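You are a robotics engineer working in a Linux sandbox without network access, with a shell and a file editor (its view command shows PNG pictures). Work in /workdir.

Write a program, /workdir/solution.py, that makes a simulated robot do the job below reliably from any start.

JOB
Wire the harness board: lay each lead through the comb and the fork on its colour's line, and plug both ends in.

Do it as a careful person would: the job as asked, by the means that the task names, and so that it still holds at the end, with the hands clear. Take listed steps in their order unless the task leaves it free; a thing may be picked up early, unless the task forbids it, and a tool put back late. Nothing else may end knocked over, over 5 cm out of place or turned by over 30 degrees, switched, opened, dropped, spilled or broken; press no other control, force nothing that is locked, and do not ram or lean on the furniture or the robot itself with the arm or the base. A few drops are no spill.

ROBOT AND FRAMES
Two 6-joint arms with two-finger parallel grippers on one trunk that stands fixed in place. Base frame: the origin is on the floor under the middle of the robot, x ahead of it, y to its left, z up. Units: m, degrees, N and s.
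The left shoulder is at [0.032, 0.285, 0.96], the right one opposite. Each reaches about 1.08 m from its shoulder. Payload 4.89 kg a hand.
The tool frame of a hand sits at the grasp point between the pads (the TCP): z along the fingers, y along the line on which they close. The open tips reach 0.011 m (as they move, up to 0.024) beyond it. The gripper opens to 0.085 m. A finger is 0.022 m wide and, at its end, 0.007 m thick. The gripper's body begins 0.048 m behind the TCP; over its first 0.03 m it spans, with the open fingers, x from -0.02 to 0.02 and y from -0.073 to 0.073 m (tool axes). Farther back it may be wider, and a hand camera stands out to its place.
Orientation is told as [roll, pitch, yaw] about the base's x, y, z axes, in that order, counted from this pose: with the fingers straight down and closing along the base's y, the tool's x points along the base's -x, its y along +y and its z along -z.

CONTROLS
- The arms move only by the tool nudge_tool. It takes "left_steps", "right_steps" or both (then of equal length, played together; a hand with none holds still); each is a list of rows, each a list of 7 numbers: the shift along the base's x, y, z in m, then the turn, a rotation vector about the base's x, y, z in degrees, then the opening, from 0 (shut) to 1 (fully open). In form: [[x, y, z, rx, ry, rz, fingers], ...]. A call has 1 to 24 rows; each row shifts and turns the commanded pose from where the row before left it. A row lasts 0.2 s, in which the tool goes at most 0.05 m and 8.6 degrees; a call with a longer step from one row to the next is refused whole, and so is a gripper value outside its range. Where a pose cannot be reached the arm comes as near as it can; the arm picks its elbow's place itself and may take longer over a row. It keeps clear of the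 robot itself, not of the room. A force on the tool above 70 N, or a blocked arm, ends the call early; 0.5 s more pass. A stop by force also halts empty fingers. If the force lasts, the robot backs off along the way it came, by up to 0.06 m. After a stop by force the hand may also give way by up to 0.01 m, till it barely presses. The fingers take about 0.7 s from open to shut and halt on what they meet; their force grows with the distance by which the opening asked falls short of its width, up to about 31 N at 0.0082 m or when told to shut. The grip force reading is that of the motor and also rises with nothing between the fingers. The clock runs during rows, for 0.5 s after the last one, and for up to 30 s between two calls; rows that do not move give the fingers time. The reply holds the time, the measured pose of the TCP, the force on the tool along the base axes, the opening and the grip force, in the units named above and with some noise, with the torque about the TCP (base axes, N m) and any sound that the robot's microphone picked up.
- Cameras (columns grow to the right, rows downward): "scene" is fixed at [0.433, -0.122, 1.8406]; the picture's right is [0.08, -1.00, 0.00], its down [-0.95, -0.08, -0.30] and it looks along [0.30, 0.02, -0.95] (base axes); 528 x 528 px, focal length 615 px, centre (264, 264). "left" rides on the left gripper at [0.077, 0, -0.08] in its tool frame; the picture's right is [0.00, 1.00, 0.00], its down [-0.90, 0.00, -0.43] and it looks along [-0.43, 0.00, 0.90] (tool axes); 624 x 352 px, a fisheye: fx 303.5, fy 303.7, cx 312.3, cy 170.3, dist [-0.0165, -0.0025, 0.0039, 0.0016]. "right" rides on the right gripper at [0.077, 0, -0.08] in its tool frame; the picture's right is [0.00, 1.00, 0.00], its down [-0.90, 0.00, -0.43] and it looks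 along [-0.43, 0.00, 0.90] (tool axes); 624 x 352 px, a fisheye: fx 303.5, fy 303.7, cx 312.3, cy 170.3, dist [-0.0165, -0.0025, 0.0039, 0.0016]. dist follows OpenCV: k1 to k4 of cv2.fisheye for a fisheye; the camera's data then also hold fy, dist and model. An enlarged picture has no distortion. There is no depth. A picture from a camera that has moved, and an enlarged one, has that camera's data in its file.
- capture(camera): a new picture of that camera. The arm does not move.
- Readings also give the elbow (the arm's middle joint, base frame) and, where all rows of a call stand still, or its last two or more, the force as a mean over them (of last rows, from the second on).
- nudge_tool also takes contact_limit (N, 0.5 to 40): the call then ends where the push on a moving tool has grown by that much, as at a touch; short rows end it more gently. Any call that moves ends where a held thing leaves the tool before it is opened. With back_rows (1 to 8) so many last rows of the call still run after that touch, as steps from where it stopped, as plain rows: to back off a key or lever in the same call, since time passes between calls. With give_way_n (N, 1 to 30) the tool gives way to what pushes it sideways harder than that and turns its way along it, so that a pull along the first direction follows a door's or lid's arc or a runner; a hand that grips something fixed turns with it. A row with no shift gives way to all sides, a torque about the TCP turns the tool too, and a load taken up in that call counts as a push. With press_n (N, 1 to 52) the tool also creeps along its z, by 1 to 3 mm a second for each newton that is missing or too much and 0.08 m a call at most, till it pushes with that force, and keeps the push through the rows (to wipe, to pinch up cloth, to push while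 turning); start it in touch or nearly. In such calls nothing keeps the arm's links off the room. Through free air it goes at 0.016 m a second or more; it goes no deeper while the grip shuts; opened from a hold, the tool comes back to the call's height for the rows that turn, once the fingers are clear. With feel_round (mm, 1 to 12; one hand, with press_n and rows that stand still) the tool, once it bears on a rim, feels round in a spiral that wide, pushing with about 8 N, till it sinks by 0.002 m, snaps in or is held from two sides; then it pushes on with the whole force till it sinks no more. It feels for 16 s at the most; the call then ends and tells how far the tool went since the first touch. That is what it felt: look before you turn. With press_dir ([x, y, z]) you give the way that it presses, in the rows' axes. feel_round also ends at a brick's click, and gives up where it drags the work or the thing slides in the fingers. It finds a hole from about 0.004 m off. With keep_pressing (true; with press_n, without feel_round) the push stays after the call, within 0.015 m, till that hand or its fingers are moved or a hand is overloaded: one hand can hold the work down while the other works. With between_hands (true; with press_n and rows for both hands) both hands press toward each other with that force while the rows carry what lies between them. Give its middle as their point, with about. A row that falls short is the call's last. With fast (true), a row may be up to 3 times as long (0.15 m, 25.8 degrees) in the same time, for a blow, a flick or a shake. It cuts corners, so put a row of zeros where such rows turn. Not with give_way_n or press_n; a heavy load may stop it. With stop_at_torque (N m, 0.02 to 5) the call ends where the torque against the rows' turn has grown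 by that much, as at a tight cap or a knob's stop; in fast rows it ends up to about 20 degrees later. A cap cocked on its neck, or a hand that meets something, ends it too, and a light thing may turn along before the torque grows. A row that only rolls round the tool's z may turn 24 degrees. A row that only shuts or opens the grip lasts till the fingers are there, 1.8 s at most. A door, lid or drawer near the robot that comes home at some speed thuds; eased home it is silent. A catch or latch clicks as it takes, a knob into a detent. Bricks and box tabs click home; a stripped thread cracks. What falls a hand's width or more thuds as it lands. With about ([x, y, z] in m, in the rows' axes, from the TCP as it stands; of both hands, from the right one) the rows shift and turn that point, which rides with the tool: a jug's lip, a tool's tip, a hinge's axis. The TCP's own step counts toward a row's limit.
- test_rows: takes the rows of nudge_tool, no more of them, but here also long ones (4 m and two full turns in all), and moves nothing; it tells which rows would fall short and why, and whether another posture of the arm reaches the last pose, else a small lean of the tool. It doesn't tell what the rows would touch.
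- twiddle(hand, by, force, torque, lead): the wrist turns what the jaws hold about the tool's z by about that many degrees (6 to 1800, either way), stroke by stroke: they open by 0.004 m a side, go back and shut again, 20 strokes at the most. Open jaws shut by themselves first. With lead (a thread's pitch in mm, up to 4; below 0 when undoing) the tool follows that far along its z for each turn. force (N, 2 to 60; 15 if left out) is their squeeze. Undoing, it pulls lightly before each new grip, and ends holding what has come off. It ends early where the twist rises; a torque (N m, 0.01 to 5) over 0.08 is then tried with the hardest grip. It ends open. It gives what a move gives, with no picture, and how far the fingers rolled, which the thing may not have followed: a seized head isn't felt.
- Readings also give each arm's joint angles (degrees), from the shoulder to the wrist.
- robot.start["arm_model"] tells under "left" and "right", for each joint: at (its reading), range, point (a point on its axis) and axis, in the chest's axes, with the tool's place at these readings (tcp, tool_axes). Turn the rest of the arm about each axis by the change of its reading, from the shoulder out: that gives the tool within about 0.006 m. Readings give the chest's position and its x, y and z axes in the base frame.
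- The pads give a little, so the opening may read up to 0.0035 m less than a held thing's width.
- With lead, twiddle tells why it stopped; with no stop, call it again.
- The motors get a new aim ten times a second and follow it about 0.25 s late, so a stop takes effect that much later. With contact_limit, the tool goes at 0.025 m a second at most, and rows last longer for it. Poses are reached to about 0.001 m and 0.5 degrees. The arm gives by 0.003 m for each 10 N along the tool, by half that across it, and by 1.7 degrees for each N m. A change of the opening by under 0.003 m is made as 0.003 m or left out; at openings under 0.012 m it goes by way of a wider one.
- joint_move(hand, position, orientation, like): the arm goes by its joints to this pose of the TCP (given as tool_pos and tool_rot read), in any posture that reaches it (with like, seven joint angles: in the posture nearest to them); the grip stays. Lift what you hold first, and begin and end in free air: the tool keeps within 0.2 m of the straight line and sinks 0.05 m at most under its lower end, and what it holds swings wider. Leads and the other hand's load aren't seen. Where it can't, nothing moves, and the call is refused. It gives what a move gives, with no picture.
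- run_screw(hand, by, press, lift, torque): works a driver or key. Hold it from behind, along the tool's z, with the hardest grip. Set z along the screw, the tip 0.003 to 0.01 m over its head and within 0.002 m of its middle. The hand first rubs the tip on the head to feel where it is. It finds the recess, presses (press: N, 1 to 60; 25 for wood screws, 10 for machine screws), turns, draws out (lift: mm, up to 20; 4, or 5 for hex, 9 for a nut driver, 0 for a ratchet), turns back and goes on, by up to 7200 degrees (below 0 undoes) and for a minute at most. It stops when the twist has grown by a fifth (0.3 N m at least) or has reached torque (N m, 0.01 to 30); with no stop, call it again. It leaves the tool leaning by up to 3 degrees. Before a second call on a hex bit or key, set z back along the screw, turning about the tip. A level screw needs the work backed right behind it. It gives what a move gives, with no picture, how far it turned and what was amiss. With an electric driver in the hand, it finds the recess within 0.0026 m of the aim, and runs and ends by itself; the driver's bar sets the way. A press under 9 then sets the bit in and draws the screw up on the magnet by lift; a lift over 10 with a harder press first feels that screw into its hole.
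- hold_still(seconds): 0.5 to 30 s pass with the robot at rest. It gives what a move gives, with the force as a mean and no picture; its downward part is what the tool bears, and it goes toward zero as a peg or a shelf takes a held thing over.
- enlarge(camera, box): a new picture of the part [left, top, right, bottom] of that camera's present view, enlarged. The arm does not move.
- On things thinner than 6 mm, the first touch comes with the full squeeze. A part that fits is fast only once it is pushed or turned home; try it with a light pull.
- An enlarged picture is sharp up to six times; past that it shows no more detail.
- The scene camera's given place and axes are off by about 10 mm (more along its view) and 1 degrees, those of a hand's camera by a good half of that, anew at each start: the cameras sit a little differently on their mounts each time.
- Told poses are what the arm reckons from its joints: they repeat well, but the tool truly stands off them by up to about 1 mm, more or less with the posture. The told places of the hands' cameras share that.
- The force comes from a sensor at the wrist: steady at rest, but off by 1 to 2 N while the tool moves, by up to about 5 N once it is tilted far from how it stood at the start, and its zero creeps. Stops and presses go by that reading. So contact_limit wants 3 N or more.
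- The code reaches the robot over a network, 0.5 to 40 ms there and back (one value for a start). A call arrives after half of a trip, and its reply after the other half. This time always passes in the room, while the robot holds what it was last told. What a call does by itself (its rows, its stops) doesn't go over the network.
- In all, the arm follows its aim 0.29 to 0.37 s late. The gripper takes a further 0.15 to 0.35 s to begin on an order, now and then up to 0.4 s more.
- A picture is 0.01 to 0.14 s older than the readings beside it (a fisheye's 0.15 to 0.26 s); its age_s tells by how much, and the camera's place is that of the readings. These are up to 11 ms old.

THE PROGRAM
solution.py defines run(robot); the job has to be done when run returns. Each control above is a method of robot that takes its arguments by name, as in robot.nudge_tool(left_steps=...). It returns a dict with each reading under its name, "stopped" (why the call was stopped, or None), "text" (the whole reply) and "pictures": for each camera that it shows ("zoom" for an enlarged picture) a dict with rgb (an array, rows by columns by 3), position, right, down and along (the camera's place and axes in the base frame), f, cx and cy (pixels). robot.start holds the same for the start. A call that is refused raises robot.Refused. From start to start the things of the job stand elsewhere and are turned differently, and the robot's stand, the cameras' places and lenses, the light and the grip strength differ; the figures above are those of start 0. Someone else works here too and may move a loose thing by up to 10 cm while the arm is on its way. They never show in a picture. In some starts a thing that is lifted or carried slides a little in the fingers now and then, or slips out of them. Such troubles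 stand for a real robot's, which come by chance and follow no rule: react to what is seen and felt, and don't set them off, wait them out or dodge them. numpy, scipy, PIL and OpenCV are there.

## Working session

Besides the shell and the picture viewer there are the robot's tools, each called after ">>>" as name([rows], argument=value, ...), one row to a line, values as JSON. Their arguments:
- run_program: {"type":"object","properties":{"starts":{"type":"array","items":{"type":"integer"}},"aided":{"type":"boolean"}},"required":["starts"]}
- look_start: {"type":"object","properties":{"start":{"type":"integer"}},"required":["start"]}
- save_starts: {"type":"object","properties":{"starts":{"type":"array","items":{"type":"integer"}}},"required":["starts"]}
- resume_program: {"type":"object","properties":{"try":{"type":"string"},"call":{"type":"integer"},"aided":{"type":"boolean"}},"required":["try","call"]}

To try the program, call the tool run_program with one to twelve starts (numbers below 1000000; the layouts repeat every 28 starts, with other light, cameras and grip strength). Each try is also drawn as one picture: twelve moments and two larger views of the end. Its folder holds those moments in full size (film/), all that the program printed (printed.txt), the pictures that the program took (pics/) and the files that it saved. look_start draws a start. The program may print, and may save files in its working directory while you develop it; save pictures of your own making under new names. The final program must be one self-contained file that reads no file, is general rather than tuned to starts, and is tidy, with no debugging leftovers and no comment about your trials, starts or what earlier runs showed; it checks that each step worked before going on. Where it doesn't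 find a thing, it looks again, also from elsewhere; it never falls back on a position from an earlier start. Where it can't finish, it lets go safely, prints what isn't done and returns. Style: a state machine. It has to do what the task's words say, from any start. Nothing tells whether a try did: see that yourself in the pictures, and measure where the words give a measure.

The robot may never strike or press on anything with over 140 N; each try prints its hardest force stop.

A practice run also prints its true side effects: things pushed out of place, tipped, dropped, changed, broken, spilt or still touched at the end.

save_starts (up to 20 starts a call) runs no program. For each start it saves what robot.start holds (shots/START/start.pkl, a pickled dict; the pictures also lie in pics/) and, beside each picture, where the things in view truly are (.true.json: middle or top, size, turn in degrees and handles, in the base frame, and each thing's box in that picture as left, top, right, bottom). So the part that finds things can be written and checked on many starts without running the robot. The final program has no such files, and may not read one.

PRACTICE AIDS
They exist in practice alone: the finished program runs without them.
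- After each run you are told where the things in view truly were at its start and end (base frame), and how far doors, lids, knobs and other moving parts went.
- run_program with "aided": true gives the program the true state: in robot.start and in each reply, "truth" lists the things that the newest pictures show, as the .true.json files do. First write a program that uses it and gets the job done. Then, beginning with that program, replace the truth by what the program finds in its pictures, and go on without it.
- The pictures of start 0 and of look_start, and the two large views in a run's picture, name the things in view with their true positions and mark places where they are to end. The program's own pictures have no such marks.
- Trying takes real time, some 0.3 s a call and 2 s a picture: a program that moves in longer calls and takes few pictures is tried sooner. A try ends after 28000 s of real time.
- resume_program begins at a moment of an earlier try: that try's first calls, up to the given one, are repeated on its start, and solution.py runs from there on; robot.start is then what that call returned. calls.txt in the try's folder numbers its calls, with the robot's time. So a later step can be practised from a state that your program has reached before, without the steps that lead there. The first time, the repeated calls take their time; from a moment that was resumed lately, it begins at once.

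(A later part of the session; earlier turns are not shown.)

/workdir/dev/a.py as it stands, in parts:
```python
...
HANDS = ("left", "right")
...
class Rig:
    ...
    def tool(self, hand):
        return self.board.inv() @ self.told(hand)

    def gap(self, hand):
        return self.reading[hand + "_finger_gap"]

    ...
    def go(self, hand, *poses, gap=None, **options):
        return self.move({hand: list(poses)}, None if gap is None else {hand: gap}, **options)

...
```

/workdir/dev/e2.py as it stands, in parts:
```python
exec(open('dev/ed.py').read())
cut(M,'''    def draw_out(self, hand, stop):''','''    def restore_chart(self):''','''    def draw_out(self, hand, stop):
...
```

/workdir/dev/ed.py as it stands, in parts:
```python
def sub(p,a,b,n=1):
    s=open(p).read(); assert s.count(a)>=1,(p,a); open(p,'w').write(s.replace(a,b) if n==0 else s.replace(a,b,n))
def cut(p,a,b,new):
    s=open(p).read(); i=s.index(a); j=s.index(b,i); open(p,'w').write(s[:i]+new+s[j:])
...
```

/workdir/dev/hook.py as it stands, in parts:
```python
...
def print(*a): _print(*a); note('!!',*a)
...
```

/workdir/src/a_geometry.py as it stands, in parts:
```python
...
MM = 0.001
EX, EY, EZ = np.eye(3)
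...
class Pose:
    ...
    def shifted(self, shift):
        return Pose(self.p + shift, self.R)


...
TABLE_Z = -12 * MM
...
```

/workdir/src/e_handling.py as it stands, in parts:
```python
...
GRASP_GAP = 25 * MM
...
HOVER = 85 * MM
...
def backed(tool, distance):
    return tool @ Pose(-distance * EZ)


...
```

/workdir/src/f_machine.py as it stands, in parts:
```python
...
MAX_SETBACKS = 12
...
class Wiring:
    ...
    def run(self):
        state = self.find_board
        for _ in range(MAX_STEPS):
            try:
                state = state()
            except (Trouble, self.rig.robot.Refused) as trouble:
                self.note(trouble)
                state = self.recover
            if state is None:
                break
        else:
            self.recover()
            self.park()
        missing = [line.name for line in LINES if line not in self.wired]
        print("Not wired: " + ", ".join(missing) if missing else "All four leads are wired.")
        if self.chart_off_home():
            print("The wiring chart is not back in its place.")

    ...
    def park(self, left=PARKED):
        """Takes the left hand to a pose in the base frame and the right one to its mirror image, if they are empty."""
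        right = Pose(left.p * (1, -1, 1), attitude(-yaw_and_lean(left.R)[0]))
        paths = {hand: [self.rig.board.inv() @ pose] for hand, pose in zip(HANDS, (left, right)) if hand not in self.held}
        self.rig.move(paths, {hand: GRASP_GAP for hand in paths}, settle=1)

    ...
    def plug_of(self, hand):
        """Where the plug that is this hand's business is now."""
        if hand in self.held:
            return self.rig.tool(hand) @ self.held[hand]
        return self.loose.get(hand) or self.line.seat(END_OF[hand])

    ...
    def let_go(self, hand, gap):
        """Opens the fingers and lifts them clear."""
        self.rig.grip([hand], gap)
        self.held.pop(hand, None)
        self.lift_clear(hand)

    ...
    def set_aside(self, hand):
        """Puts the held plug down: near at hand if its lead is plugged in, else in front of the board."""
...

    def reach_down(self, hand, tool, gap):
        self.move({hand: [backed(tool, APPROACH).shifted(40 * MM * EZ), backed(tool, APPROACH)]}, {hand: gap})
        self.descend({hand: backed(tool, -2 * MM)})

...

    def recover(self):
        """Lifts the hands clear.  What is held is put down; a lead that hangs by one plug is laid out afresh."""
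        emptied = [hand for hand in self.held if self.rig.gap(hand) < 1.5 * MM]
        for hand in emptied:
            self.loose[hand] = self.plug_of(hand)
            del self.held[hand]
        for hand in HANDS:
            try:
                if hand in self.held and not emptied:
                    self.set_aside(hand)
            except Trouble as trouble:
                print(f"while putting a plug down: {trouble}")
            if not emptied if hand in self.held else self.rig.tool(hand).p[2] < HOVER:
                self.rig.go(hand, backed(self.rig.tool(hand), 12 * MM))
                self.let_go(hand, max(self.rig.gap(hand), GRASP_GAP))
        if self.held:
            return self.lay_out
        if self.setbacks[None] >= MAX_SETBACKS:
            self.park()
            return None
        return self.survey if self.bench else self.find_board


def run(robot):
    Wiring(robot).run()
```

```bash
cd /workdir; cat src/c_rig.py src/d_bench.py; cat dev/hook.py dev/x18.py dev/mk.sh
```

```text
# --------------------------------------------------------------------------
# The robot, addressed in the board frame
# --------------------------------------------------------------------------

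HANDS = ("left", "right")
SIDE = {"left": 1, "right": -1}
OTHER = {"left": "right", "right": "left"}
FINGERS_DOWN = np.diag([-1.0, 1.0, -1.0])
CAMERA_MOUNT = Pose((0.077, 0.0, -0.08))
CAMERA_LOOK = unit(np.array([-0.43, 0.0, 0.90]))
FINGER_SECTIONS = np.array([(0, 11, 7), (4.5, 7.5, 13.5), (10, 11, 7), (16, 7.5, 13.5), (23, 11, 7), (32, 15, 14),
                            (38, 15, 30), (50, 15, 39), (62, 18, 48), (78, 20, 58)]) * MM
CAMERA_SECTIONS = np.array([(96, 60, 78), (107, 60, 92), (135, 72, 105)]) * MM
FOREARM_RADIUS = 66 * MM
MAX_YAW = 135.0
ROW_SHIFT, ROW_TURN, ROWS_PER_CALL = 0.046, 8.0, 24


class Trouble(Exception):
    """A step did not work out."""


def attitude(yaw, lean=(0.0, 0.0, 0.0)):
    """Tool axes: fingers down, turned by yaw, then leaned by a level rotation vector."""
    return turn(lean) @ turn(yaw * EZ) @ FINGERS_DOWN


def yaw_and_lean(R):
    axis = np.cross(-EZ, R[:, 2])
    lean = unit(axis) * math.degrees(math.atan2(length(axis), -R[2, 2]))
    return bearing((turn(-lean) @ R @ FINGERS_DOWN)[:, 0]), lean


def between(a, b, share):
    """A tool pose part way from a to b; the wrist never turns through its back."""
    (yaw_a, lean_a), (yaw_b, lean_b) = yaw_and_lean(a.R), yaw_and_lean(b.R)
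    return Pose(a.p + share * (b.p - a.p),
                attitude(yaw_a + share * (yaw_b - yaw_a), lean_a + share * (lean_b - lean_a)))


def looking_at(point, distance, R):
    """The tool pose with these axes whose camera has the point in its middle."""
    return Pose(point - R @ (CAMERA_MOUNT.p + distance * CAMERA_LOOK), R)


def outline(rise, xs, ys):
    """Points round a section of the hand, at a height over the fingertips (tool frame)."""
    middle = np.array([np.mean(xs), np.mean(ys), FINGERTIP - MM - rise])
    spacing = min(6 * MM, 2.5 * MM + rise / 12)
    return along_polyline(rectangle(middle, np.ptp(xs) / 2 * EX, np.ptp(ys) / 2 * EY), spacing)[0]


def finger_points(gap):
    """Points on each of the two fingers at this opening."""
    return [np.vstack([outline(rise, (-half, half), (side * gap / 2, side * (gap / 2 + thickness)))
                       for rise, half, thickness in FINGER_SECTIONS]) for side in (-1, 1)]


@functools.lru_cache(maxsize=32)
def hand_points(gap):
    camera = [outline(rise, (near, far), mm(-17, 17)) for rise, near, far in along_polyline(CAMERA_SECTIONS, 6 * MM)[0]]
    return np.vstack(finger_points(gap) + camera)


class Arm:
    """Link lengths of one arm, taken from the robot's model of it."""

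    def __init__(self, model, chest):
        points, axes = np.array(model["point"]), np.array(model["axis"])
        tool_z = np.array(model["tool_axes"])[2]
        wrist = points[6] + tool_z * ((points[5] - points[6]) @ tool_z)
        self.shoulder = chest + points[0]
        self.tool = length(np.array(model["tcp"]) - wrist)
        self.offset = (wrist - points[0]) @ axes[1]
        self.wrist_link = abs((wrist - points[5]) @ axes[5])
        self.span = sum(length(np.cross(points[i] - points[j], axes[1])) for i, j in ((3, 1), (4, 3)))

    def forearm_end(self, tool):
        """Where the forearm ends when the tool has this pose (base frame)."""
        wrist = tool.p - self.tool * tool.R[:, 2] - self.shoulder
        heading = math.radians(bearing(wrist)) - math.asin(np.clip(self.offset / length(wrist[:2]), -1, 1))
        across = np.array([-math.sin(heading), math.cos(heading), 0.0])
        return self.shoulder + wrist - self.offset * across - self.wrist_link * unit(np.cross(tool.R[:, 2], across))


class Rig:
    """Moves the hands and takes calibrated views."""

    def __init__(self, robot):
        self.robot, self.reading = robot, robot.start
        self.board = Pose()
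        self.scene_error = Pose()
        self.mount_error = {hand: Pose() for hand in HANDS}
        self.aim = {hand: self.told(hand) for hand in HANDS}
        self.opening = {hand: 1.0 for hand in HANDS}
        chest = np.array(robot.start["chest position"])
        self.arms = {hand: Arm(robot.start["arm_model"][hand], chest) for hand in HANDS}
        self.lens = dict(robot.start["pictures"])
        self.lens_on_tool = {hand: self.told(hand).inv() @ told_camera(self.lens[hand]) for hand in HANDS}

    def told(self, hand):
        R = Rotation.from_euler("xyz", self.reading[hand + "_tool_rot"], degrees=True).as_matrix()
        return Pose(self.reading[hand + "_tool_pos"], R @ FINGERS_DOWN)

    def tool(self, hand):
        return self.board.inv() @ self.told(hand)

    def gap(self, hand):
        return self.reading[hand + "_finger_gap"]

    def force(self, hand):
        return np.array(self.reading[hand + "_wrist_force"]) @ self.board.R

    def heard(self, sound):
        return sound in (self.reading.get("heard") or "")

    def slack(self, hand, tool):
        """How much farther the arm could stretch than this pose needs."""
        arm = self.arms[hand]
        return arm.span - length(arm.forearm_end(self.board @ tool) - arm.shoulder)

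    def forearm_height(self, hand, tool):
        return self.arms[hand].forearm_end(self.board @ tool)[2] - FOREARM_RADIUS - self.board.p[2]

    def within_reach(self, hand, tool, pivot=None):
        """The pose, leaned about the pivot as little as the arm's length needs."""
        pivot = tool.p if pivot is None else pivot
        outward = unit(level(pivot - self.board.inv()(self.arms[hand].shoulder)))
        for angle in range(0, 56, 2):
            leaned = Pose(pivot, turn(angle * np.cross(outward, EZ))) @ tool.shifted(-pivot)
            if self.slack(hand, leaned) > 12 * MM:
                return leaned
        raise Trouble(f"a place is out of the {hand} hand's reach")

    def move(self, paths, gaps=None, step=ROW_SHIFT, settle=0, loaded=False, **options):
        """Takes each hand through its list of poses, in step with the other.

        Rows count from where the hand was found after the last move; if that one ended
        loaded, with the arm sprung, they count from where it was told to be.
        Gives the reason why the robot stopped early, or None.
        """
        for hand, gap in (gaps or {}).items():
            self.opening[hand] = min(1.0, gap / FULL_GAP)
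        poses = {hand: [self.aim[hand]] for hand in paths}
        for targets in zip(*paths.values()):
            legs = {hand: (poses[hand][-1], self.board @ target) for hand, target in zip(paths, targets)}
            count = max(self._row_count(a, b, step) for a, b in legs.values())
            for hand, (a, b) in legs.items():
                poses[hand] += [between(a, b, (i + 1) / count) for i in range(count)]
        for hand in paths:
            poses[hand] += [poses[hand][-1]] * settle
        for first in range(0, len(next(iter(poses.values()))) - 1, ROWS_PER_CALL):
            stopped = self._play({hand: poses[hand][first:first + ROWS_PER_CALL + 1] for hand in paths}, loaded, options)
            if stopped:
                return stopped
        return None

    @staticmethod
    def _row_count(a, b, step):
        (yaw_a, lean_a), (yaw_b, lean_b) = yaw_and_lean(a.R), yaw_and_lean(b.R)
        swing = math.hypot(yaw_b - yaw_a, length(lean_b - lean_a)) + 0.3 * length(lean_b - lean_a)
        return max(1, math.ceil(length(b.p - a.p) / step), math.ceil(swing / ROW_TURN))

    def _play(self, poses, loaded, options):
        rows = {hand + "_steps": [[*map(float, b.p - a.p), *map(float, turn_vector(b.R @ a.R.T)), self.opening[hand]]
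                                  for a, b in zip(path[:-1], path[1:])] for hand, path in poses.items()}
        self.reading = self.robot.nudge_tool(**rows, **options)
        self.aim = {hand: self.told(hand) for hand in HANDS}
        if self.reading["stopped"]:
            return self.reading["stopped"]
        for hand, path in poses.items():
            if loaded:
                self.aim[hand] = path[-1]
            elif length(self.aim[hand].p - path[-1].p) > 15 * MM:
                return f"the {hand} hand fell short"
        return None

    def go(self, hand, *poses, gap=None, **options):
        return self.move({hand: list(poses)}, None if gap is None else {hand: gap}, **options)

    def grip(self, hands, gap):
        self.move({hand: [self.tool(hand)] for hand in hands}, {hand: gap for hand in hands})

    def _camera(self, name, told):
        if name == "scene":
            return self.board.inv() @ self.scene_error @ told
        mount = self.told(name) @ CAMERA_MOUNT
        return self.board.inv() @ mount @ self.mount_error[name] @ mount.inv() @ told

    def enlarge(self, name, point, width):
        """A view that shows about this width around the point."""
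        lens = self.lens[name]
        told = told_camera(lens) if name == "scene" else self.told(name) @ self.lens_on_tool[name]
        local = self._camera(name, told).inv()(point)
        rows, columns = lens["rgb"].shape[:2]
        half = min(lens["f"] * width / length(local) / 2, rows / 2 if name == "scene" else 0.4 * rows)
        middle = np.clip(project(lens, local), half, np.array([columns, rows]) - half)
        return self.zoom(name, middle, half)

    def zoom(self, name, middle, half):
        """A view of a square of the camera's pixels."""
        box = [int(round(value)) for value in (*(middle - half), *(middle + half))]
        picture = self.robot.enlarge(camera=name, box=box)["pictures"]["zoom"]
        fingers = None if name == "scene" else [self.tool(name)(finger) for finger in finger_points(self.gap(name))]
        return View(picture, self._camera(name, told_camera(picture)), fingers)


# --------------------------------------------------------------------------
# What lies on the bench, and where a hand has room
# --------------------------------------------------------------------------

PLUG_CORNERS = np.vstack([BODY_CORNERS, NOSE_CORNERS, BOOT_CORNERS])
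PLUG_FOOTPRINT = np.array(list(itertools.product(mm(*range(-11, 12, 2)), mm(*range(-24, 25, 2)), [0.0])))
CORD_RUN = np.outer(mm(*range(-60, -24, 4)), EY)


def clears_board(points):
    return points[:, 2].min() > 0 and not any(np.all((points > low) & (points < high), axis=1).any() for low, high in BLOCKS)


def find_chart(plan, eye):
    """The cells of the plan that the chart covers (a large white area behind the board), and the chart's pose.

    Its foot is the near side of that area that runs across the line of sight from the eye.
    Chart frame: origin in the middle of its foot, x toward its back, z up.
    """
    beside = plan.seen & np.any(np.abs(plan.points[..., :2]) > BOARD_HALF + 8 * MM, axis=-1)
    grey = plan.rgb.min(axis=-1)
    on_board = plan.seen & (ground_z(plan.points) == 0)
    near = beside & np.all(np.abs(plan.points[..., :2]) < BOARD_HALF + 70 * MM, axis=-1)
    white = beside & (plan.points[..., 0] > 0) & (grey > (np.median(grey[on_board]) + np.median(grey[near])) / 2)
    labels, _ = ndimage.label(morph(morph(white, cv2.MORPH_CLOSE, 4), cv2.MORPH_OPEN, 4))
    areas = np.bincount(labels.ravel(), minlength=2)[1:]
    covered = np.zeros(grey.shape, np.uint8)
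    if areas.max() < 4000:
        return covered > 0, None
    hull = cv2.convexHull(np.argwhere(labels == areas.argmax() + 1)[:, ::-1].astype(np.int32))
    cv2.fillConvexPoly(covered, hull, 1)
    corners = [plan.points[row, column] for column, row in cv2.approxPolyDP(hull, 6, True)[:, 0]]
    middle = np.mean(corners, axis=0)
    sides = [sorted(side, key=lambda end: end[1]) for side in zip(corners, corners[1:] + corners[:1])]
    upright = turn(bearing(middle - eye) / 2 * EZ)
    right, left = max((side for side in sides if np.cross(side[1] - side[0], middle - side[0])[2] < 0),
                      key=lambda side: np.abs((side[1] - side[0]) @ upright) @ (EY - EX))
    return covered > 0, Pose(level(right + left) / 2 + TABLE_Z * EZ, turn((bearing(left - right) - 90) * EZ))


class Bench:
    """The loose plugs and cords, and the height of everything, from a set of views."""

    def __init__(self, views, seated):
        self.plan = plan = Plan(views, *BENCH_AREA, BODY_HALF[2])
        self.covered, self.chart = find_chart(plan, views[-1].camera.p)
        plan.masks &= ~self.covered
        plan.seen &= ~self.covered
        self.begun = [line for line in LINES if seated[line]]
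        self.seated = [line.seat(end) for line in LINES for end in seated[line]]
        self.cords = {}
        self.plugs = {line: self._loose_plugs(line, seated[line]) for line in LINES}

    def _loose_plugs(self, line, seated):
        """The plugs of this lead that are seen in no socket, from left to right."""
        found = [(score, plug) for score, plug in self.plan.plugs(line.channel)
                 if all(length(level(plug.p - seat.p)) > 15 * MM for seat in self.seated)][:4]
        found += [(math.inf, line.seat(end)) for end in seated]
        pairs = [(a, b) for a, b in itertools.combinations(found, 2)
                 if length(a[1](BOOT_END) - b[1](BOOT_END)) < line.cord_length + 25 * MM]
        if seated:
            pairs = [(a, b) for a, b in pairs if a[0] < math.inf == b[0]][:1] if len(seated) == 1 else []
        best, plugs = -math.inf, [] if seated else [plug for _, plug in found[:1]]
        for (score_a, a), (score_b, b) in pairs[:3]:
            cord = self.plan.trace(line.channel, a(1.15 * BOOT_END), b(1.15 * BOOT_END))
            merit = score_a + score_b + 8 * self.plan.at(self.plan.masks[line.channel], cord[None]).mean()
            if merit > best:
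                best, plugs, self.cords[line] = merit, [a] if seated else [a, b], cord
        return sorted(plugs, key=lambda plug: -plug.p[1])

    def burden(self, line):
        """How much of the other loose leads lies on this one's cord, or on the board where it is to go."""
        cord, burden = self.cords.get(line), 0.0
        for other, its_cord in self.cords.items():
            if other is line or cord is None:
                continue
            burden += 0.6 * np.any(np.all(np.abs(its_cord[:, :2]) < BOARD_HALF - 6 * MM, axis=1))
            covered = self.plan.at(self.plan.masks[other.channel], cord[None])[0] > 0.5
            runs, count = ndimage.label(ndimage.binary_dilation(covered, iterations=5))
            for run in range(1, count + 1):
                middle = cord[runs == run].mean(axis=0)
                if min(length(level(plug.p - middle)) for plug in self.plugs[other]) < 28 * MM:
                    burden += 0.3
                elif np.linalg.norm(level(its_cord - middle), axis=1).min() < 8 * MM:
                    burden += 1.0
        return burden

    def snag(self, line):
        """The side on which this lead comes out from behind the chart, if its cord is caught in the chart's foot."""
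        if self.chart is None or line not in self.cords:
            return None
        cord = self.cords[line]
        depth, place, _ = self.chart.inv()(cord).T
        unseen = self.plan.at(self.plan.masks[line.channel], cord[None])[0] < 0.5
        caught = place[unseen & (depth > -6 * MM) & (np.abs(place) < CHART_HALF)]
        return None if len(caught) < 5 else "left" if caught.mean() > 0 else "right"

    def relief(self, line, others, with_chart=True):
        """The heights round a plug of this lead; others are that lead's further plugs."""
        plugs = [plug for other in LINES if other is not line for plug in self.plugs[other]]
        return Relief(self, line, others + self.seated + plugs, self.covered & with_chart)


class Relief:
    """A height map of the bench, a little widened, for one plug to be handled in."""

    def __init__(self, bench, line, plugs, chart_cells):
        self.plan = plan = bench.plan
        self.ground = ground_z(plan.points).astype(np.float32)
        height = self.ground.copy()
        for other in LINES:
            if other is line:
                continue
            if other in bench.begun:
                cord, top = morph(plan.masks[other.channel], cv2.MORPH_DILATE, 3), PORT_Z + CORD_RADIUS
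            else:
                printed = np.zeros(height.shape, np.uint8)
                cv2.polylines(printed, [np.round(plan.cells(other.printed)).astype(np.int32)], False, 1, 11)
                cord, top = plan.masks[other.channel] & (printed == 0), self.ground + 2 * CORD_RADIUS
            height = np.where(cord, np.maximum(height, top), height).astype(np.float32)
        solids = [box_corners(*block) for block in BLOCKS]
        solids += [pin + box_corners(mm(-2.5, -2.5, 0), (PIN_RADIUS, PIN_RADIUS, PIN_HEIGHT)) for pin in PINS]
        solids += [plug(part) for plug in plugs for part in (BODY_CORNERS * 1.15, NOSE_CORNERS, BOOT_CORNERS, CORD_STUB)]
        for corners in sorted(solids, key=lambda corners: corners[:, 2].max()):
            cv2.fillConvexPoly(height, cv2.convexHull(np.round(plan.cells(corners)).astype(np.int32)),
                               float(corners[:, 2].max()))
        depth = cv2.distanceTransform(chart_cells.astype(np.uint8), cv2.DIST_L2, 3) * plan.cell
        self.height = cv2.dilate(np.maximum(height, TABLE_Z + 4 * depth), disc(1))

    def _under(self, image, points):
        column, row = np.round(self.plan.cells(points)).astype(int).T
        return image[np.clip(row, 0, image.shape[0] - 1), np.clip(column, 0, image.shape[1] - 1)]

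    def clearance(self, points):
        """How far the lowest of these points is above what lies under it."""
        return float((points[:, 2] - self._under(self.height, points)).min())

    def bare(self, plug):
        """Whether the plug would rest on plain ground that has been seen, with no step up behind it for its cord."""
        points = plug(PLUG_FOOTPRINT)
        return bool(np.all(ground_z(plug(CORD_RUN)) <= ground_z(plug.p))
                    and np.all(self._under(self.height, points) < ground_z(plug.p) + 0.1 * MM)
                    and np.all(self._under(self.ground, points) > ground_z(plug.p) - 0.1 * MM)
                    and np.all(self._under(self.plan.seen, points)))


import pickle as _pk, time as _time, traceback as _tb, glob as _glob, os as _os
np.set_printoptions(precision=1,suppress=True,linewidth=200)
def six(P): return P.six()*[1e3,1e3,1e3,1,1,1]
_out=open('out.txt','w'); _print=print
def note(*a): _print(*a,file=_out,flush=True)
def print(*a): _print(*a); note('!!',*a)
class Rec:
    def __init__(s, robot, n=0):
        s._r=robot; s.start=robot.start; s.Refused=robot.Refused; s.n=n; s.clock=0; _os.makedirs('log',exist_ok=True)
    def __getattr__(s, name):
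        f=getattr(s._r,name)
        def g(**kw):
            r=f(**kw); s.n+=1; s.clock=r.get('clock',s.clock)
            if name=='nudge_tool' and (r['stopped'] or r.get('heard')): note('     n%d'%s.n,(r['stopped'] or '')[:90],'|',r.get('heard'))
            return r
        return g
STATES=['find_board','calibrate','survey','look','relocate','grasp','carry','plug_junction','lay_comb','lay_fork','lay_slack','plug_holder','inspect','recover','unplug','unsnag','tug','draw_out','slide_chart','fetch','lay_out']
def vdump(v): return (v.picture,v.camera.six(),v.fingers)
def vload(t): return View(t[0],Pose.of(t[1]),t[2])
_enl=Rig.zoom
def _enlarge(s,name,point,width):
    v=_enl(s,name,point,width); v.n=s.robot.n
    _pk.dump((name,vdump(v),{h:s.tool(h).six() for h in HANDS}),open('log/v%03d.pkl'%v.n,'wb')); return v
Rig.zoom=_enlarge
_Bench=Bench.__init__
def _bench(s,views,seated):
    _Bench(s,views,seated); s.src=([_os.path.abspath('log/v%03d.pkl'%v.n) for v in views],{l.name:sorted(e) for l,e in seated.items()})
    note('   bench',{l.name:([np.r_[p.p[:2]*1e3,bearing(p.R[:,1])].round().astype(int).tolist() for p in s.plugs[l]],round(float(s.burden(l)),1)) for l in LINES if s.plugs[l]},'chart',s.chart and six(s.chart)[[0,1,5]],[l.name for l in LINES if s.snag(l)])
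Bench.__init__=_bench
def _enc(x):
    if isinstance(x,Pose): return ('P',x.six())
    if isinstance(x,Line): return ('L',x.name)
    if isinstance(x,Bench): return ('B',x.src)
    if isinstance(x,View): return ('V',vdump(x))
    if isinstance(x,collections.Counter): return ('C',[(_enc(k),v) for k,v in x.items()])
    if isinstance(x,dict): return ('D',[(_enc(k),_enc(v)) for k,v in x.items()])
    if isinstance(x,set): return ('S',[_enc(k) for k in x])
    if isinstance(x,list): return ('A',[_enc(k) for k in x])
    if isinstance(x,tuple): return ('T',[_enc(k) for k in x])
    return ('R',x)
def _dec(t):
    k,x=t; L={l.name:l for l in LINES}
    if k=='P': return Pose.of(x)
    if k=='L': return L[x]
    if k=='V': return vload(x)
    if k=='B':
        b=Bench.__new__(Bench); _Bench(b,[vload(_pk.load(open(f,'rb'))[1]) for f in x[0]],{L[n]:set(e) for n,e in x[1].items()}); b.src=x; return b
    if k=='C': return collections.Counter({_dec(a):b for a,b in x})
    if k=='D': return {_dec(a):_dec(b) for a,b in x}
    if k=='S': return {_dec(a) for a in x}
    if k=='A': return [_dec(a) for a in x]
    if k=='T': return tuple(_dec(a) for a in x)
    return x
RIGKEYS=('board','scene_error','mount_error','aim','opening','lens_on_tool')
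def _wrap_state(name):
    f=getattr(Wiring,name)
    def g(s,*a):
        n=s.rig.robot.n; note('== n%d t%.0f %s %s'%(n,s.rig.robot.clock,name,s.line.name if s.line else ''))
        _pk.dump((name,_enc({k:v for k,v in s.__dict__.items() if k!='rig' and not callable(v)}),_enc({k:getattr(s.rig,k) for k in RIGKEYS}),s.start_file),open('log/s%03d.pkl'%n,'wb'))
        if sum(s.setbacks.values())>=ABORT or s.rig.robot.clock>TMAX or STOP(name,s): note('ABORT'); raise Abort()
        return f(s,*a)
    setattr(Wiring,name,g)
def _spy(owner,name,fmt):
    f=owner[name] if isinstance(owner,dict) else getattr(owner,name)
    def g(*a,**k):
        r=f(*a,**k); note('    ',name,fmt(r,*a)); return r
    if isinstance(owner,dict): owner[name]=g
    else: setattr(owner,name,g)
_spy(globals(),'best_plug_fit',lambda r,v,c,st,sg,tool=None:'n%d %s share %.2f'%(v.n,six(r[0]) if tool is None else six(Pose((0,0,0),GRIP_AXES).inv()@tool.inv()@r[0]),r[1]))
_spy(globals(),'cord_offset',lambda r,v,c,g,h:'n%d ch%d y%.0f %s'%(v.n,c,g[1]*1e3,None if r is None else round(r*1e3,1)))
_spy(globals(),'solve_mounts',lambda r,b,s:'%d shots %s worst %.1f'%(len(s),six(r[0]),r[2]))
_mv=Rig.move
def _move(s,paths,gaps=None,**k):
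    r=_mv(s,paths,gaps,**k)
    if r and 'fell short' in r: note('      TEXT',s.reading['text'][:400])
    if VERBOSE: note('       mv n%d'%s.robot.n,*['%s %s err %s F %s gap %.1f'%(h[0],s.tool(h).p*1e3,(s.tool(h).p-paths[h][-1].p)*1e3,s.force(h),s.gap(h)*1e3) for h in paths])
    return r
Rig.move=_move
class Abort(BaseException): pass
ABORT=3; TMAX=700; STOP=lambda name,w: False
VERBOSE=True; RESUME=None; MAIN=None
def run(robot):
    for name in STATES:
        if hasattr(Wiring,name): _wrap_state(name)
    try:
        if RESUME:
            name,st,rg,sf=_pk.load(open('/workdir/runs/%s/log/s%03d.pkl'%RESUME[:2],'rb')); name=RESUME[2] if len(RESUME)>2 else name
            robot=Rec(robot,RESUME[1]); first=_pk.load(open(sf,'rb')); robot.start={**first,**{k:v for k,v in robot.start.items() if k!='pictures'}}
            w=Wiring(robot); w.__dict__.update(_dec(st)); w.rig.__dict__.update(_dec(rg)); w.start_file=sf
            w.find_board,real=(lambda: (w.__dict__.pop('find_board'),getattr(w,name))[1]),None
        else:
            robot=Rec(robot); w=Wiring(robot); w.start_file=_os.path.abspath('log/start.pkl'); _pk.dump(robot.start,open(w.start_file,'wb'))
        MAIN(w) if MAIN else w.run()
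        note('end n%d t%.0f cpu %.0f'%(robot.n,robot.clock,_time.process_time()))
    except Abort: pass
    except Exception:
        note(_tb.format_exc()); raise

def snap(rig,tag,cams=('left','right')):
    for c in cams:
        pic=rig.robot.capture(camera=c)['pictures'][c]
        cv2.imwrite('snap_%03d_%s_%s.png'%(rig.robot.n,tag,c),pic['rgb'][...,::-1])
import random as _rnd
_W=[]; _slips=[0]; P_SLIP=0.05; N_SLIP=3
_wi=Wiring.__init__
def _init(s,robot):
    _wi(s,robot); _W.append(s); _rnd.seed(int(robot.start['pictures']['scene']['rgb'].astype(int).sum())+SEED)
Wiring.__init__=_init
_mv4=Rig.move; _busy=[False]; _snag=[False]
def _m4(s,paths,gaps=None,**k):
    w=_W[0]; _snag[0]|=bool(w.caught)
    hands=[h for h in w.held if h in paths and s.tool(h).p[2]>0.03]
    if _busy[0] or _snag[0] or not hands or _slips[0]>=N_SLIP or k.get('loaded') or gaps or _rnd.random()>P_SLIP: return _mv4(s,paths,gaps,**k)
    _slips[0]+=1; h=_rnd.choice(hands); _busy[0]=True
    share=_rnd.random(); i=_rnd.randrange(len(paths[h]))
    part={n:p[:i]+[between(p[i-1] if i else s.tool(n),p[i],share)] for n,p in paths.items()}
    r=_mv4(s,part,None,**k)
    note('!! INJECT slip',h,s.tool(h).p*1e3)
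    s.grip([h],0.03); s.grip([h],0.0); _busy[0]=False
    return 'the held thing left the tool'
Rig.move=_m4
#!/bin/bash
cd /workdir; cat src/*.py dev/hook.py > solution.py; for x in "$@"; do if [ -f "$x" ]; then cat "$x" >> solution.py; else echo "$x" >> solution.py; fi; done; python3 -m py_compile solution.py && python3 -m pyflakes solution.py 2>/dev/null | head
```

```bash
cd /workdir; cat dev/ed.py; cat > /tmp/e1.py <<'EOF'
exec(open('dev/ed.py').read())
sub(M,'''        else:
            self.recover()
            self.park()
''','''        else:
            self.free(HANDS)
            self.park()
''')
cut(M,'    def recover(self):','def run(robot):','''    def recover(self):
        """Frees the hands; a lead that has been left hanging by one plug is laid out afresh instead."""
        emptied = [hand for hand in self.held if self.rig.gap(hand) < 1.5 * MM]
        for hand in emptied:
            self.loose[hand] = self.plug_of(hand)
            del self.held[hand]
        self.free([hand for hand in HANDS if not emptied or hand not in self.held])
        if self.held:
            return self.lay_out
        if self.setbacks[None] >= MAX_SETBACKS:
            self.park()
            return None
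        return self.survey if self.bench else self.find_board


''')
sub(M,'''    def reach_down(self, hand, tool, gap):''','''    def free(self, hands):
        """Puts down what these hands hold, at worst right below them, and lifts them clear."""
        for hand in hands:
            try:
                if hand in self.held:
                    self.set_aside(hand)
            except Trouble as trouble:
                print(f"while putting a plug down: {trouble}")
                height = self.plug_of(hand).p[2] - TABLE_Z
                self.rig.go(hand, self.rig.tool(hand).shifted(-height * EZ), contact_limit=3.5)
            if hand in self.held or self.rig.tool(hand).p[2] < HOVER:
                self.rig.go(hand, backed(self.rig.tool(hand), 12 * MM))
                self.let_go(hand, max(self.rig.gap(hand), GRASP_GAP))

    def reach_down(self, hand, tool, gap):''')
EOF
python3 /tmp/e1.py; tail -30 src/f_machine.py; bash dev/mk.sh "SEED=0" dev/x18.py "ABORT=14" "TMAX=1500"
```

```text
def sub(p,a,b,n=1):
    s=open(p).read(); assert s.count(a)>=1,(p,a); open(p,'w').write(s.replace(a,b) if n==0 else s.replace(a,b,n))
def cut(p,a,b,new):
    s=open(p).read(); i=s.index(a); j=s.index(b,i); open(p,'w').write(s[:i]+new+s[j:])
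G='src/a_geometry.py'; V='src/b_vision.py'; R='src/c_rig.py'; B='src/d_bench.py'; H='src/e_handling.py'; M='src/f_machine.py'; D='dev/hook.py'

    def inspect(self):
        """Checks that every cord still lies in its slots; one that seems not to is looked at once more."""
        doubtful = self.strays(self.wired) if self.wired else set()
        strays = [line for line in LINES if line in doubtful and self.strays([line])]
        for line in strays:
            self.line = line
            self.note("the cord has come out of a slot")
            self.failed_lays[line] += 1
            self.wired.remove(line)
        self.park()
        return self.survey if strays else None

    def recover(self):
        """Frees the hands; a lead that has been left hanging by one plug is laid out afresh instead."""
        emptied = [hand for hand in self.held if self.rig.gap(hand) < 1.5 * MM]
        for hand in emptied:
            self.loose[hand] = self.plug_of(hand)
            del self.held[hand]
        self.free([hand for hand in HANDS if not emptied or hand not in self.held])
        if self.held:
            return self.lay_out
        if self.setbacks[None] >= MAX_SETBACKS:
            self.park()
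            return None
        return self.survey if self.bench else self.find_board


def run(robot):
    Wiring(robot).run()
```

>>> run_program(starts=[1,2,7,0,4,6,8,10])

```text
start 1: the program ran to its end; ended at 493 s after 372 calls; force stops 0; side effects: none; picture: runs/047_start1/film.png
truly, at the start (base frame, m): sensor lead middle [0.941, -0.028, 0.744]; lead plug middle [0.95, 0.216, 0.747], turned 0.0 degrees; lead plug middle [0.944, -0.271, 0.747], turned -171.0 degrees; sensor lead middle [0.947, 0.042, 0.743]; lead plug middle [0.905, 0.321, 0.747], turned 8.0 degrees; lead plug middle [0.984, -0.237, 0.747], turned -175.0 degrees; sensor lead middle [0.917, -0.155, 0.743]; lead plug middle [0.918, 0.127, 0.747], turned 0.0 degrees; lead plug middle [0.915, -0.437, 0.747], turned 180.0 degrees; sensor lead middle [0.643, -0.072, 0.743]; lead plug middle [0.638, 0.172, 0.747], turned 1.0 degrees; lead plug middle [0.648, -0.317, 0.747], turned -179.0 degrees
truly, at the end (base frame, m): sensor lead middle [0.824, -0.04, 0.76]; lead plug middle [0.846, -0.227, 0.771], turned 179.0 degrees; lead plug middle [0.838, 0.192, 0.772], turned -1.0 degrees; sensor lead middle [0.791, -0.07, 0.759]; lead plug middle [0.798, 0.192, 0.772], turned 0.0 degrees; lead plug middle [0.801, -0.302, 0.771], turned 180.0 degrees; sensor lead middle [0.763, -0.071, 0.759]; lead plug middle [0.758, 0.192, 0.772], turned 1.0 degrees; lead plug middle [0.755, -0.302, 0.772], turned 179.0 degrees; sensor lead middle [0.721, -0.031, 0.758]; lead plug middle [0.718, 0.192, 0.771], turned 0.0 degrees; lead plug middle [0.71, -0.227, 0.771], turned -180.0 degrees
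yellow: the held thing left the tool
while putting a plug down: stopped in row 1 (right hand): the force on the tool changed by as much as was asked; the commanded pose now lies on the row's line, as far along as the tool got
red: a plug has slipped out of the fingers
red: a plug lies where it cannot be taken
All four leads are wired.

start 2: the program ran to its end; ended at 543 s after 393 calls; force stops 0; side effects: none; picture: runs/047_start2/film.png
truly, at the start (base frame, m): sensor lead middle [0.943, -0.05, 0.743]; lead plug middle [0.943, 0.194, 0.747], turned 0.0 degrees; lead plug middle [0.943, -0.295, 0.747], turned 180.0 degrees; sensor lead middle [1.0, 0.061, 0.743]; lead plug middle [1.02, 0.342, 0.747], turned -4.0 degrees; lead plug middle [0.98, -0.22, 0.747], turned 176.0 degrees; sensor lead middle [0.919, 0.011, 0.744]; lead plug middle [0.976, 0.284, 0.747], turned -3.0 degrees; lead plug middle [0.886, -0.263, 0.747], turned -179.0 degrees; sensor lead middle [0.671, -0.118, 0.743]; lead plug middle [0.669, 0.127, 0.747], turned 0.0 degrees; lead plug middle [0.672, -0.362, 0.747], turned -180.0 degrees
truly, at the end (base frame, m): sensor lead middle [0.829, -0.03, 0.758]; lead plug middle [0.838, 0.192, 0.772], turned 0.0 degrees; lead plug middle [0.846, -0.227, 0.772], turned 179.0 degrees; sensor lead middle [0.797, -0.072, 0.758]; lead plug middle [0.798, 0.192, 0.772], turned 0.0 degrees; lead plug middle [0.801, -0.302, 0.772], turned 180.0 degrees; sensor lead middle [0.771, -0.073, 0.76]; lead plug middle [0.758, 0.192, 0.772], turned 0.0 degrees; lead plug middle [0.755, -0.302, 0.772], turned 179.0 degrees; sensor lead middle [0.725, -0.029, 0.758]; lead plug middle [0.71, -0.227, 0.772], turned 180.0 degrees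; lead plug middle [0.718, 0.192, 0.772], turned 0.0 degrees
green: a plug has slipped out of the fingers
All four leads are wired.

start 7: the program ran to its end; ended at 879 s after 621 calls; force stops 0; side effects: none; picture: runs/047_start7/film.png
truly, at the start (base frame, m): sensor lead middle [0.991, -0.05, 0.743]; lead plug middle [0.993, 0.194, 0.747], turned 0.0 degrees; lead plug middle [0.98, -0.295, 0.747], turned 174.0 degrees; sensor lead middle [1.006, -0.166, 0.743]; lead plug middle [1.018, 0.116, 0.747], turned -3.0 degrees; lead plug middle [0.993, -0.448, 0.747], turned 177.0 degrees; sensor lead middle [0.957, -0.032, 0.743]; lead plug middle [0.955, 0.25, 0.747], turned 0.0 degrees; lead plug middle [0.958, -0.314, 0.747], turned -180.0 degrees; sensor lead middle [0.697, -0.069, 0.743]; lead plug middle [0.708, 0.175, 0.747], turned -3.0 degrees; lead plug middle [0.686, -0.313, 0.747], turned 177.0 degrees
truly, at the end (base frame, m): sensor lead middle [0.886, -0.032, 0.767]; lead plug middle [0.896, -0.227, 0.772], turned 179.0 degrees; lead plug middle [0.888, 0.192, 0.772], turned -1.0 degrees; sensor lead middle [0.841, -0.07, 0.759]; lead plug middle [0.851, -0.302, 0.772], turned 180.0 degrees; lead plug middle [0.848, 0.192, 0.772], turned 1.0 degrees; sensor lead middle [0.813, -0.069, 0.757]; lead plug middle [0.808, 0.192, 0.772], turned 0.0 degrees; lead plug middle [0.805, -0.302, 0.772], turned 180.0 degrees; sensor lead middle [0.772, -0.028, 0.758]; lead plug middle [0.76, -0.227, 0.772], turned -179.0 degrees; lead plug middle [0.768, 0.192, 0.772], turned 0.0 degrees
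green: a plug has slipped out of the fingers
red: a plug has slipped out of the fingers
red: a plug has slipped out of the fingers
red: a plug does not stay where it is put
blue: stopped in row 5 (left hand): the force on the tool changed by as much as was asked; the commanded pose now lies on the row's line, as far along as the tool got
blue: a plug lies where it cannot be taken
blue: there is no room to lay the lead out
blue: a plug lies where it cannot be taken
All four leads are wired.

start 0: the program ran to its end; ended at 403 s after 291 calls; force stops 0; side effects: none; picture: runs/047_start0/film.png
truly, at the start (base frame, m): sensor lead middle [0.958, -0.18, 0.744]; lead plug middle [0.927, 0.054, 0.748], turned 20.0 degrees; lead plug middle [0.937, -0.42, 0.747], turned 179.0 degrees; sensor lead middle [1.015, 0.033, 0.743]; lead plug middle [1.041, 0.313, 0.747], turned -5.0 degrees; lead plug middle [0.988, -0.248, 0.747], turned 175.0 degrees; sensor lead middle [0.947, -0.013, 0.743]; lead plug middle [0.99, 0.263, 0.747], turned -8.0 degrees; lead plug middle [0.899, -0.289, 0.747], turned 174.0 degrees; sensor lead middle [0.637, -0.141, 0.743]; lead plug middle [0.644, 0.103, 0.747], turned -2.0 degrees; lead plug middle [0.63, -0.385, 0.747], turned 178.0 degrees
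truly, at the end (base frame, m): sensor lead middle [0.83, -0.03, 0.758]; lead plug middle [0.838, 0.192, 0.772], turned 0.0 degrees; lead plug middle [0.846, -0.227, 0.771], turned 180.0 degrees; sensor lead middle [0.776, -0.056, 0.761]; lead plug middle [0.798, 0.192, 0.772], turned 0.0 degrees; lead plug middle [0.801, -0.302, 0.771], turned 180.0 degrees; sensor lead middle [0.761, -0.072, 0.758]; lead plug middle [0.758, 0.192, 0.771], turned 0.0 degrees; lead plug middle [0.755, -0.302, 0.771], turned 180.0 degrees; sensor lead middle [0.721, -0.031, 0.758]; lead plug middle [0.718, 0.192, 0.771], turned 0.0 degrees; lead plug middle [0.71, -0.227, 0.771], turned -180.0 degrees
All four leads are wired.

start 4: the program ran to its end; ended at 560 s after 398 calls; force stops 0; side effects: none; picture: runs/047_start4/film.png
truly, at the start (base frame, m): sensor lead middle [0.987, 0.038, 0.743]; lead plug middle [1.02, 0.28, 0.747], turned -8.0 degrees; lead plug middle [0.954, -0.204, 0.747], turned 172.0 degrees; sensor lead middle [0.953, -0.089, 0.743]; lead plug middle [0.988, 0.191, 0.747], turned -7.0 degrees; lead plug middle [0.917, -0.369, 0.747], turned 173.0 degrees; sensor lead middle [0.906, 0.095, 0.743]; lead plug middle [0.917, 0.377, 0.747], turned -2.0 degrees; lead plug middle [0.893, -0.187, 0.747], turned 178.0 degrees; sensor lead middle [0.642, 0.04, 0.743]; lead plug middle [0.653, 0.284, 0.747], turned -3.0 degrees; lead plug middle [0.631, -0.205, 0.747], turned 177.0 degrees
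truly, at the end (base frame, m): sensor lead middle [0.836, 0.017, 0.758]; lead plug middle [0.838, 0.242, 0.772], turned 0.0 degrees; lead plug middle [0.846, -0.177, 0.772], turned 179.0 degrees; sensor lead middle [0.776, -0.006, 0.761]; lead plug middle [0.798, 0.242, 0.772], turned 0.0 degrees; lead plug middle [0.801, -0.252, 0.772], turned -180.0 degrees; sensor lead middle [0.773, -0.022, 0.758]; lead plug middle [0.758, 0.242, 0.772], turned 0.0 degrees; lead plug middle [0.755, -0.252, 0.772], turned 179.0 degrees; sensor lead middle [0.726, 0.022, 0.758]; lead plug middle [0.71, -0.177, 0.772], turned -180.0 degrees; lead plug middle [0.718, 0.242, 0.772], turned 0.0 degrees
green: a plug has slipped out of the fingers
green: a plug has slipped out of the fingers
green: a plug has slipped out of the fingers
All four leads are wired.

start 6: the program ran to its end; ended at 699 s after 527 calls; force stops 0; side effects: none; picture: runs/047_start6/film.png
truly, at the start (base frame, m): sensor lead middle [0.993, 0.0, 0.743]; lead plug middle [0.993, 0.244, 0.747], turned 0.0 degrees; lead plug middle [0.993, -0.245, 0.747], turned 180.0 degrees; sensor lead middle [1.023, -0.051, 0.743]; lead plug middle [1.047, 0.229, 0.747], turned -6.0 degrees; lead plug middle [0.994, -0.331, 0.747], turned 167.0 degrees; sensor lead middle [0.948, -0.022, 0.743]; lead plug middle [0.941, 0.26, 0.747], turned 1.0 degrees; lead plug middle [0.954, -0.304, 0.747], turned -179.0 degrees; sensor lead middle [0.712, -0.021, 0.743]; lead plug middle [0.717, 0.224, 0.747], turned -1.0 degrees; lead plug middle [0.707, -0.265, 0.747], turned 179.0 degrees
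truly, at the end (base frame, m): sensor lead middle [0.879, 0.02, 0.758]; lead plug middle [0.888, 0.242, 0.772], turned 0.0 degrees; lead plug middle [0.896, -0.177, 0.771], turned 180.0 degrees; sensor lead middle [0.839, -0.019, 0.758]; lead plug middle [0.848, 0.242, 0.772], turned 0.0 degrees; lead plug middle [0.851, -0.252, 0.772], turned 180.0 degrees; sensor lead middle [0.811, -0.022, 0.767]; lead plug middle [0.808, 0.242, 0.772], turned 0.0 degrees; lead plug middle [0.805, -0.252, 0.772], turned 180.0 degrees; sensor lead middle [0.77, 0.019, 0.758]; lead plug middle [0.768, 0.242, 0.772], turned 0.0 degrees; lead plug middle [0.76, -0.177, 0.772], turned -180.0 degrees
yellow: the held thing left the tool
while putting a plug down: stopped in row 1 (right hand): the force on the tool changed by as much as was asked; the commanded pose now lies on the row's line, as far along as the tool got
yellow: the plug has slid too far in the fingers
yellow: the plug does not go home in the holder
while putting a plug down: there is no room
red: a plug has slipped out of the fingers
blue: a plug has slipped out of the fingers
All four leads are wired.

start 8: the program ran to its end; ended at 591 s after 463 calls; force stops 0; side effects: hb yellow lead a is still touched; hb yellow lead b is still touched; picture: runs/047_start8/film.png
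truly, at the start (base frame, m): sensor lead middle [0.943, -0.05, 0.743]; lead plug middle [0.943, 0.194, 0.747], turned 0.0 degrees; lead plug middle [0.943, -0.295, 0.747], turned 180.0 degrees; sensor lead middle [1.009, -0.017, 0.743]; lead plug middle [0.998, 0.264, 0.747], turned 2.0 degrees; lead plug middle [1.019, -0.299, 0.747], turned -178.0 degrees; sensor lead middle [0.887, -0.025, 0.743]; lead plug middle [0.886, 0.257, 0.747], turned 0.0 degrees; lead plug middle [0.887, -0.307, 0.747], turned -180.0 degrees; sensor lead middle [0.658, -0.067, 0.743]; lead plug middle [0.67, 0.177, 0.747], turned -3.0 degrees; lead plug middle [0.645, -0.311, 0.747], turned 177.0 degrees
truly, at the end (base frame, m): sensor lead middle [0.834, -0.03, 0.758]; lead plug middle [0.846, -0.227, 0.772], turned 180.0 degrees; lead plug middle [0.838, 0.192, 0.772], turned 0.0 degrees; sensor lead middle [0.786, -0.072, 0.758]; lead plug middle [0.798, 0.192, 0.772], turned 0.0 degrees; lead plug middle [0.801, -0.302, 0.771], turned 180.0 degrees; sensor lead middle [0.906, -0.023, 0.758]; lead plug middle [0.909, 0.255, 0.782], turned 1.0 degrees; lead plug middle [0.91, -0.301, 0.792], turned -174.0 degrees; sensor lead middle [0.758, 0.039, 0.758]; lead plug middle [0.877, 0.194, 0.763], turned 175.0 degrees; lead plug middle [0.785, -0.189, 0.761], turned -59.0 degrees; wiring chart middle [1.137, -0.003, 0.873], turned -84.0 degrees; wire coil middle [1.17, 0.52, 0.753], turned -25.0 degrees; parts bin middle [1.15, -0.62, 0.79], turned -88.0 degrees; harness clip middle [1.151, -0.648, 0.752], turned 10.0 degrees
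green: a plug has slipped out of the fingers
green: a plug has slipped out of the fingers
green: a plug lies where it cannot be taken
green: there is no room to lay the lead out
while putting a plug down: there is no room
green: a plug lies where it cannot be taken
green: there is no room to lay the lead out
while putting a plug down: there is no room
green: a plug does not stay where it is put
green: there is no room to lay the lead out
while putting a plug down: there is no room
green: a plug lies where it cannot be taken
green: there is no room to lay the lead out
while putting a plug down: there is no room
green: a plug lies where it cannot be taken
green: there is no room to lay the lead out
while putting a plug down: there is no room
red: a plug has slipped out of the fingers
yellow: the plug does not sit properly in the fingers

start 10: the program ran to its end; ended at 434 s after 338 calls; force stops 0; side effects: hb red lead b is still touched; picture: runs/047_start10/film.png
truly, at the start (base frame, m): sensor lead middle [1.033, -0.034, 0.744]; lead plug middle [0.983, 0.204, 0.747], turned 1.0 degrees; lead plug middle [1.079, -0.272, 0.747], turned 179.0 degrees; sensor lead middle [1.037, -0.085, 0.743]; lead plug middle [1.023, 0.196, 0.747], turned 4.0 degrees; lead plug middle [1.047, -0.366, 0.747], turned -178.0 degrees; sensor lead middle [0.953, 0.113, 0.743]; lead plug middle [0.938, 0.394, 0.747], turned 3.0 degrees; lead plug middle [0.967, -0.169, 0.747], turned -177.0 degrees; sensor lead middle [0.701, -0.049, 0.743]; lead plug middle [0.705, 0.196, 0.747], turned -1.0 degrees; lead plug middle [0.696, -0.293, 0.747], turned 179.0 degrees
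truly, at the end (base frame, m): sensor lead middle [0.844, -0.021, 0.759]; lead plug middle [0.779, -0.256, 0.759], turned 162.0 degrees; lead plug middle [0.888, 0.218, 0.773], turned 0.0 degrees; sensor lead middle [1.037, -0.085, 0.743]; lead plug middle [1.023, 0.196, 0.747], turned 4.0 degrees; lead plug middle [1.047, -0.366, 0.747], turned -178.0 degrees; sensor lead middle [0.822, -0.024, 0.758]; lead plug middle [0.808, 0.242, 0.771], turned 0.0 degrees; lead plug middle [0.805, -0.252, 0.772], turned 180.0 degrees; sensor lead middle [0.701, 0.524, 0.745]; lead plug middle [0.738, 0.481, 0.753], turned 85.0 degrees; lead plug middle [0.755, 0.379, 0.747], turned 2.0 degrees; wiring chart middle [1.193, 0.044, 0.873], turned -96.0 degrees
green: a plug has slipped out of the fingers
green: a plug has slipped out of the fingers
green: a plug lies where it cannot be taken
green: a plug lies where it cannot be taken
green: a cord lies where it cannot be taken
green: a plug lies where it cannot be taken
green: a plug lies where it cannot be taken
green: a cord lies where it cannot be taken
green: a plug lies where it cannot be taken
green: a plug lies where it cannot be taken
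green: a cord lies where it cannot be taken
green: a plug does not stay where it is put
red: a plug has slipped out of the fingers
red: a plug has slipped out of the fingers
```

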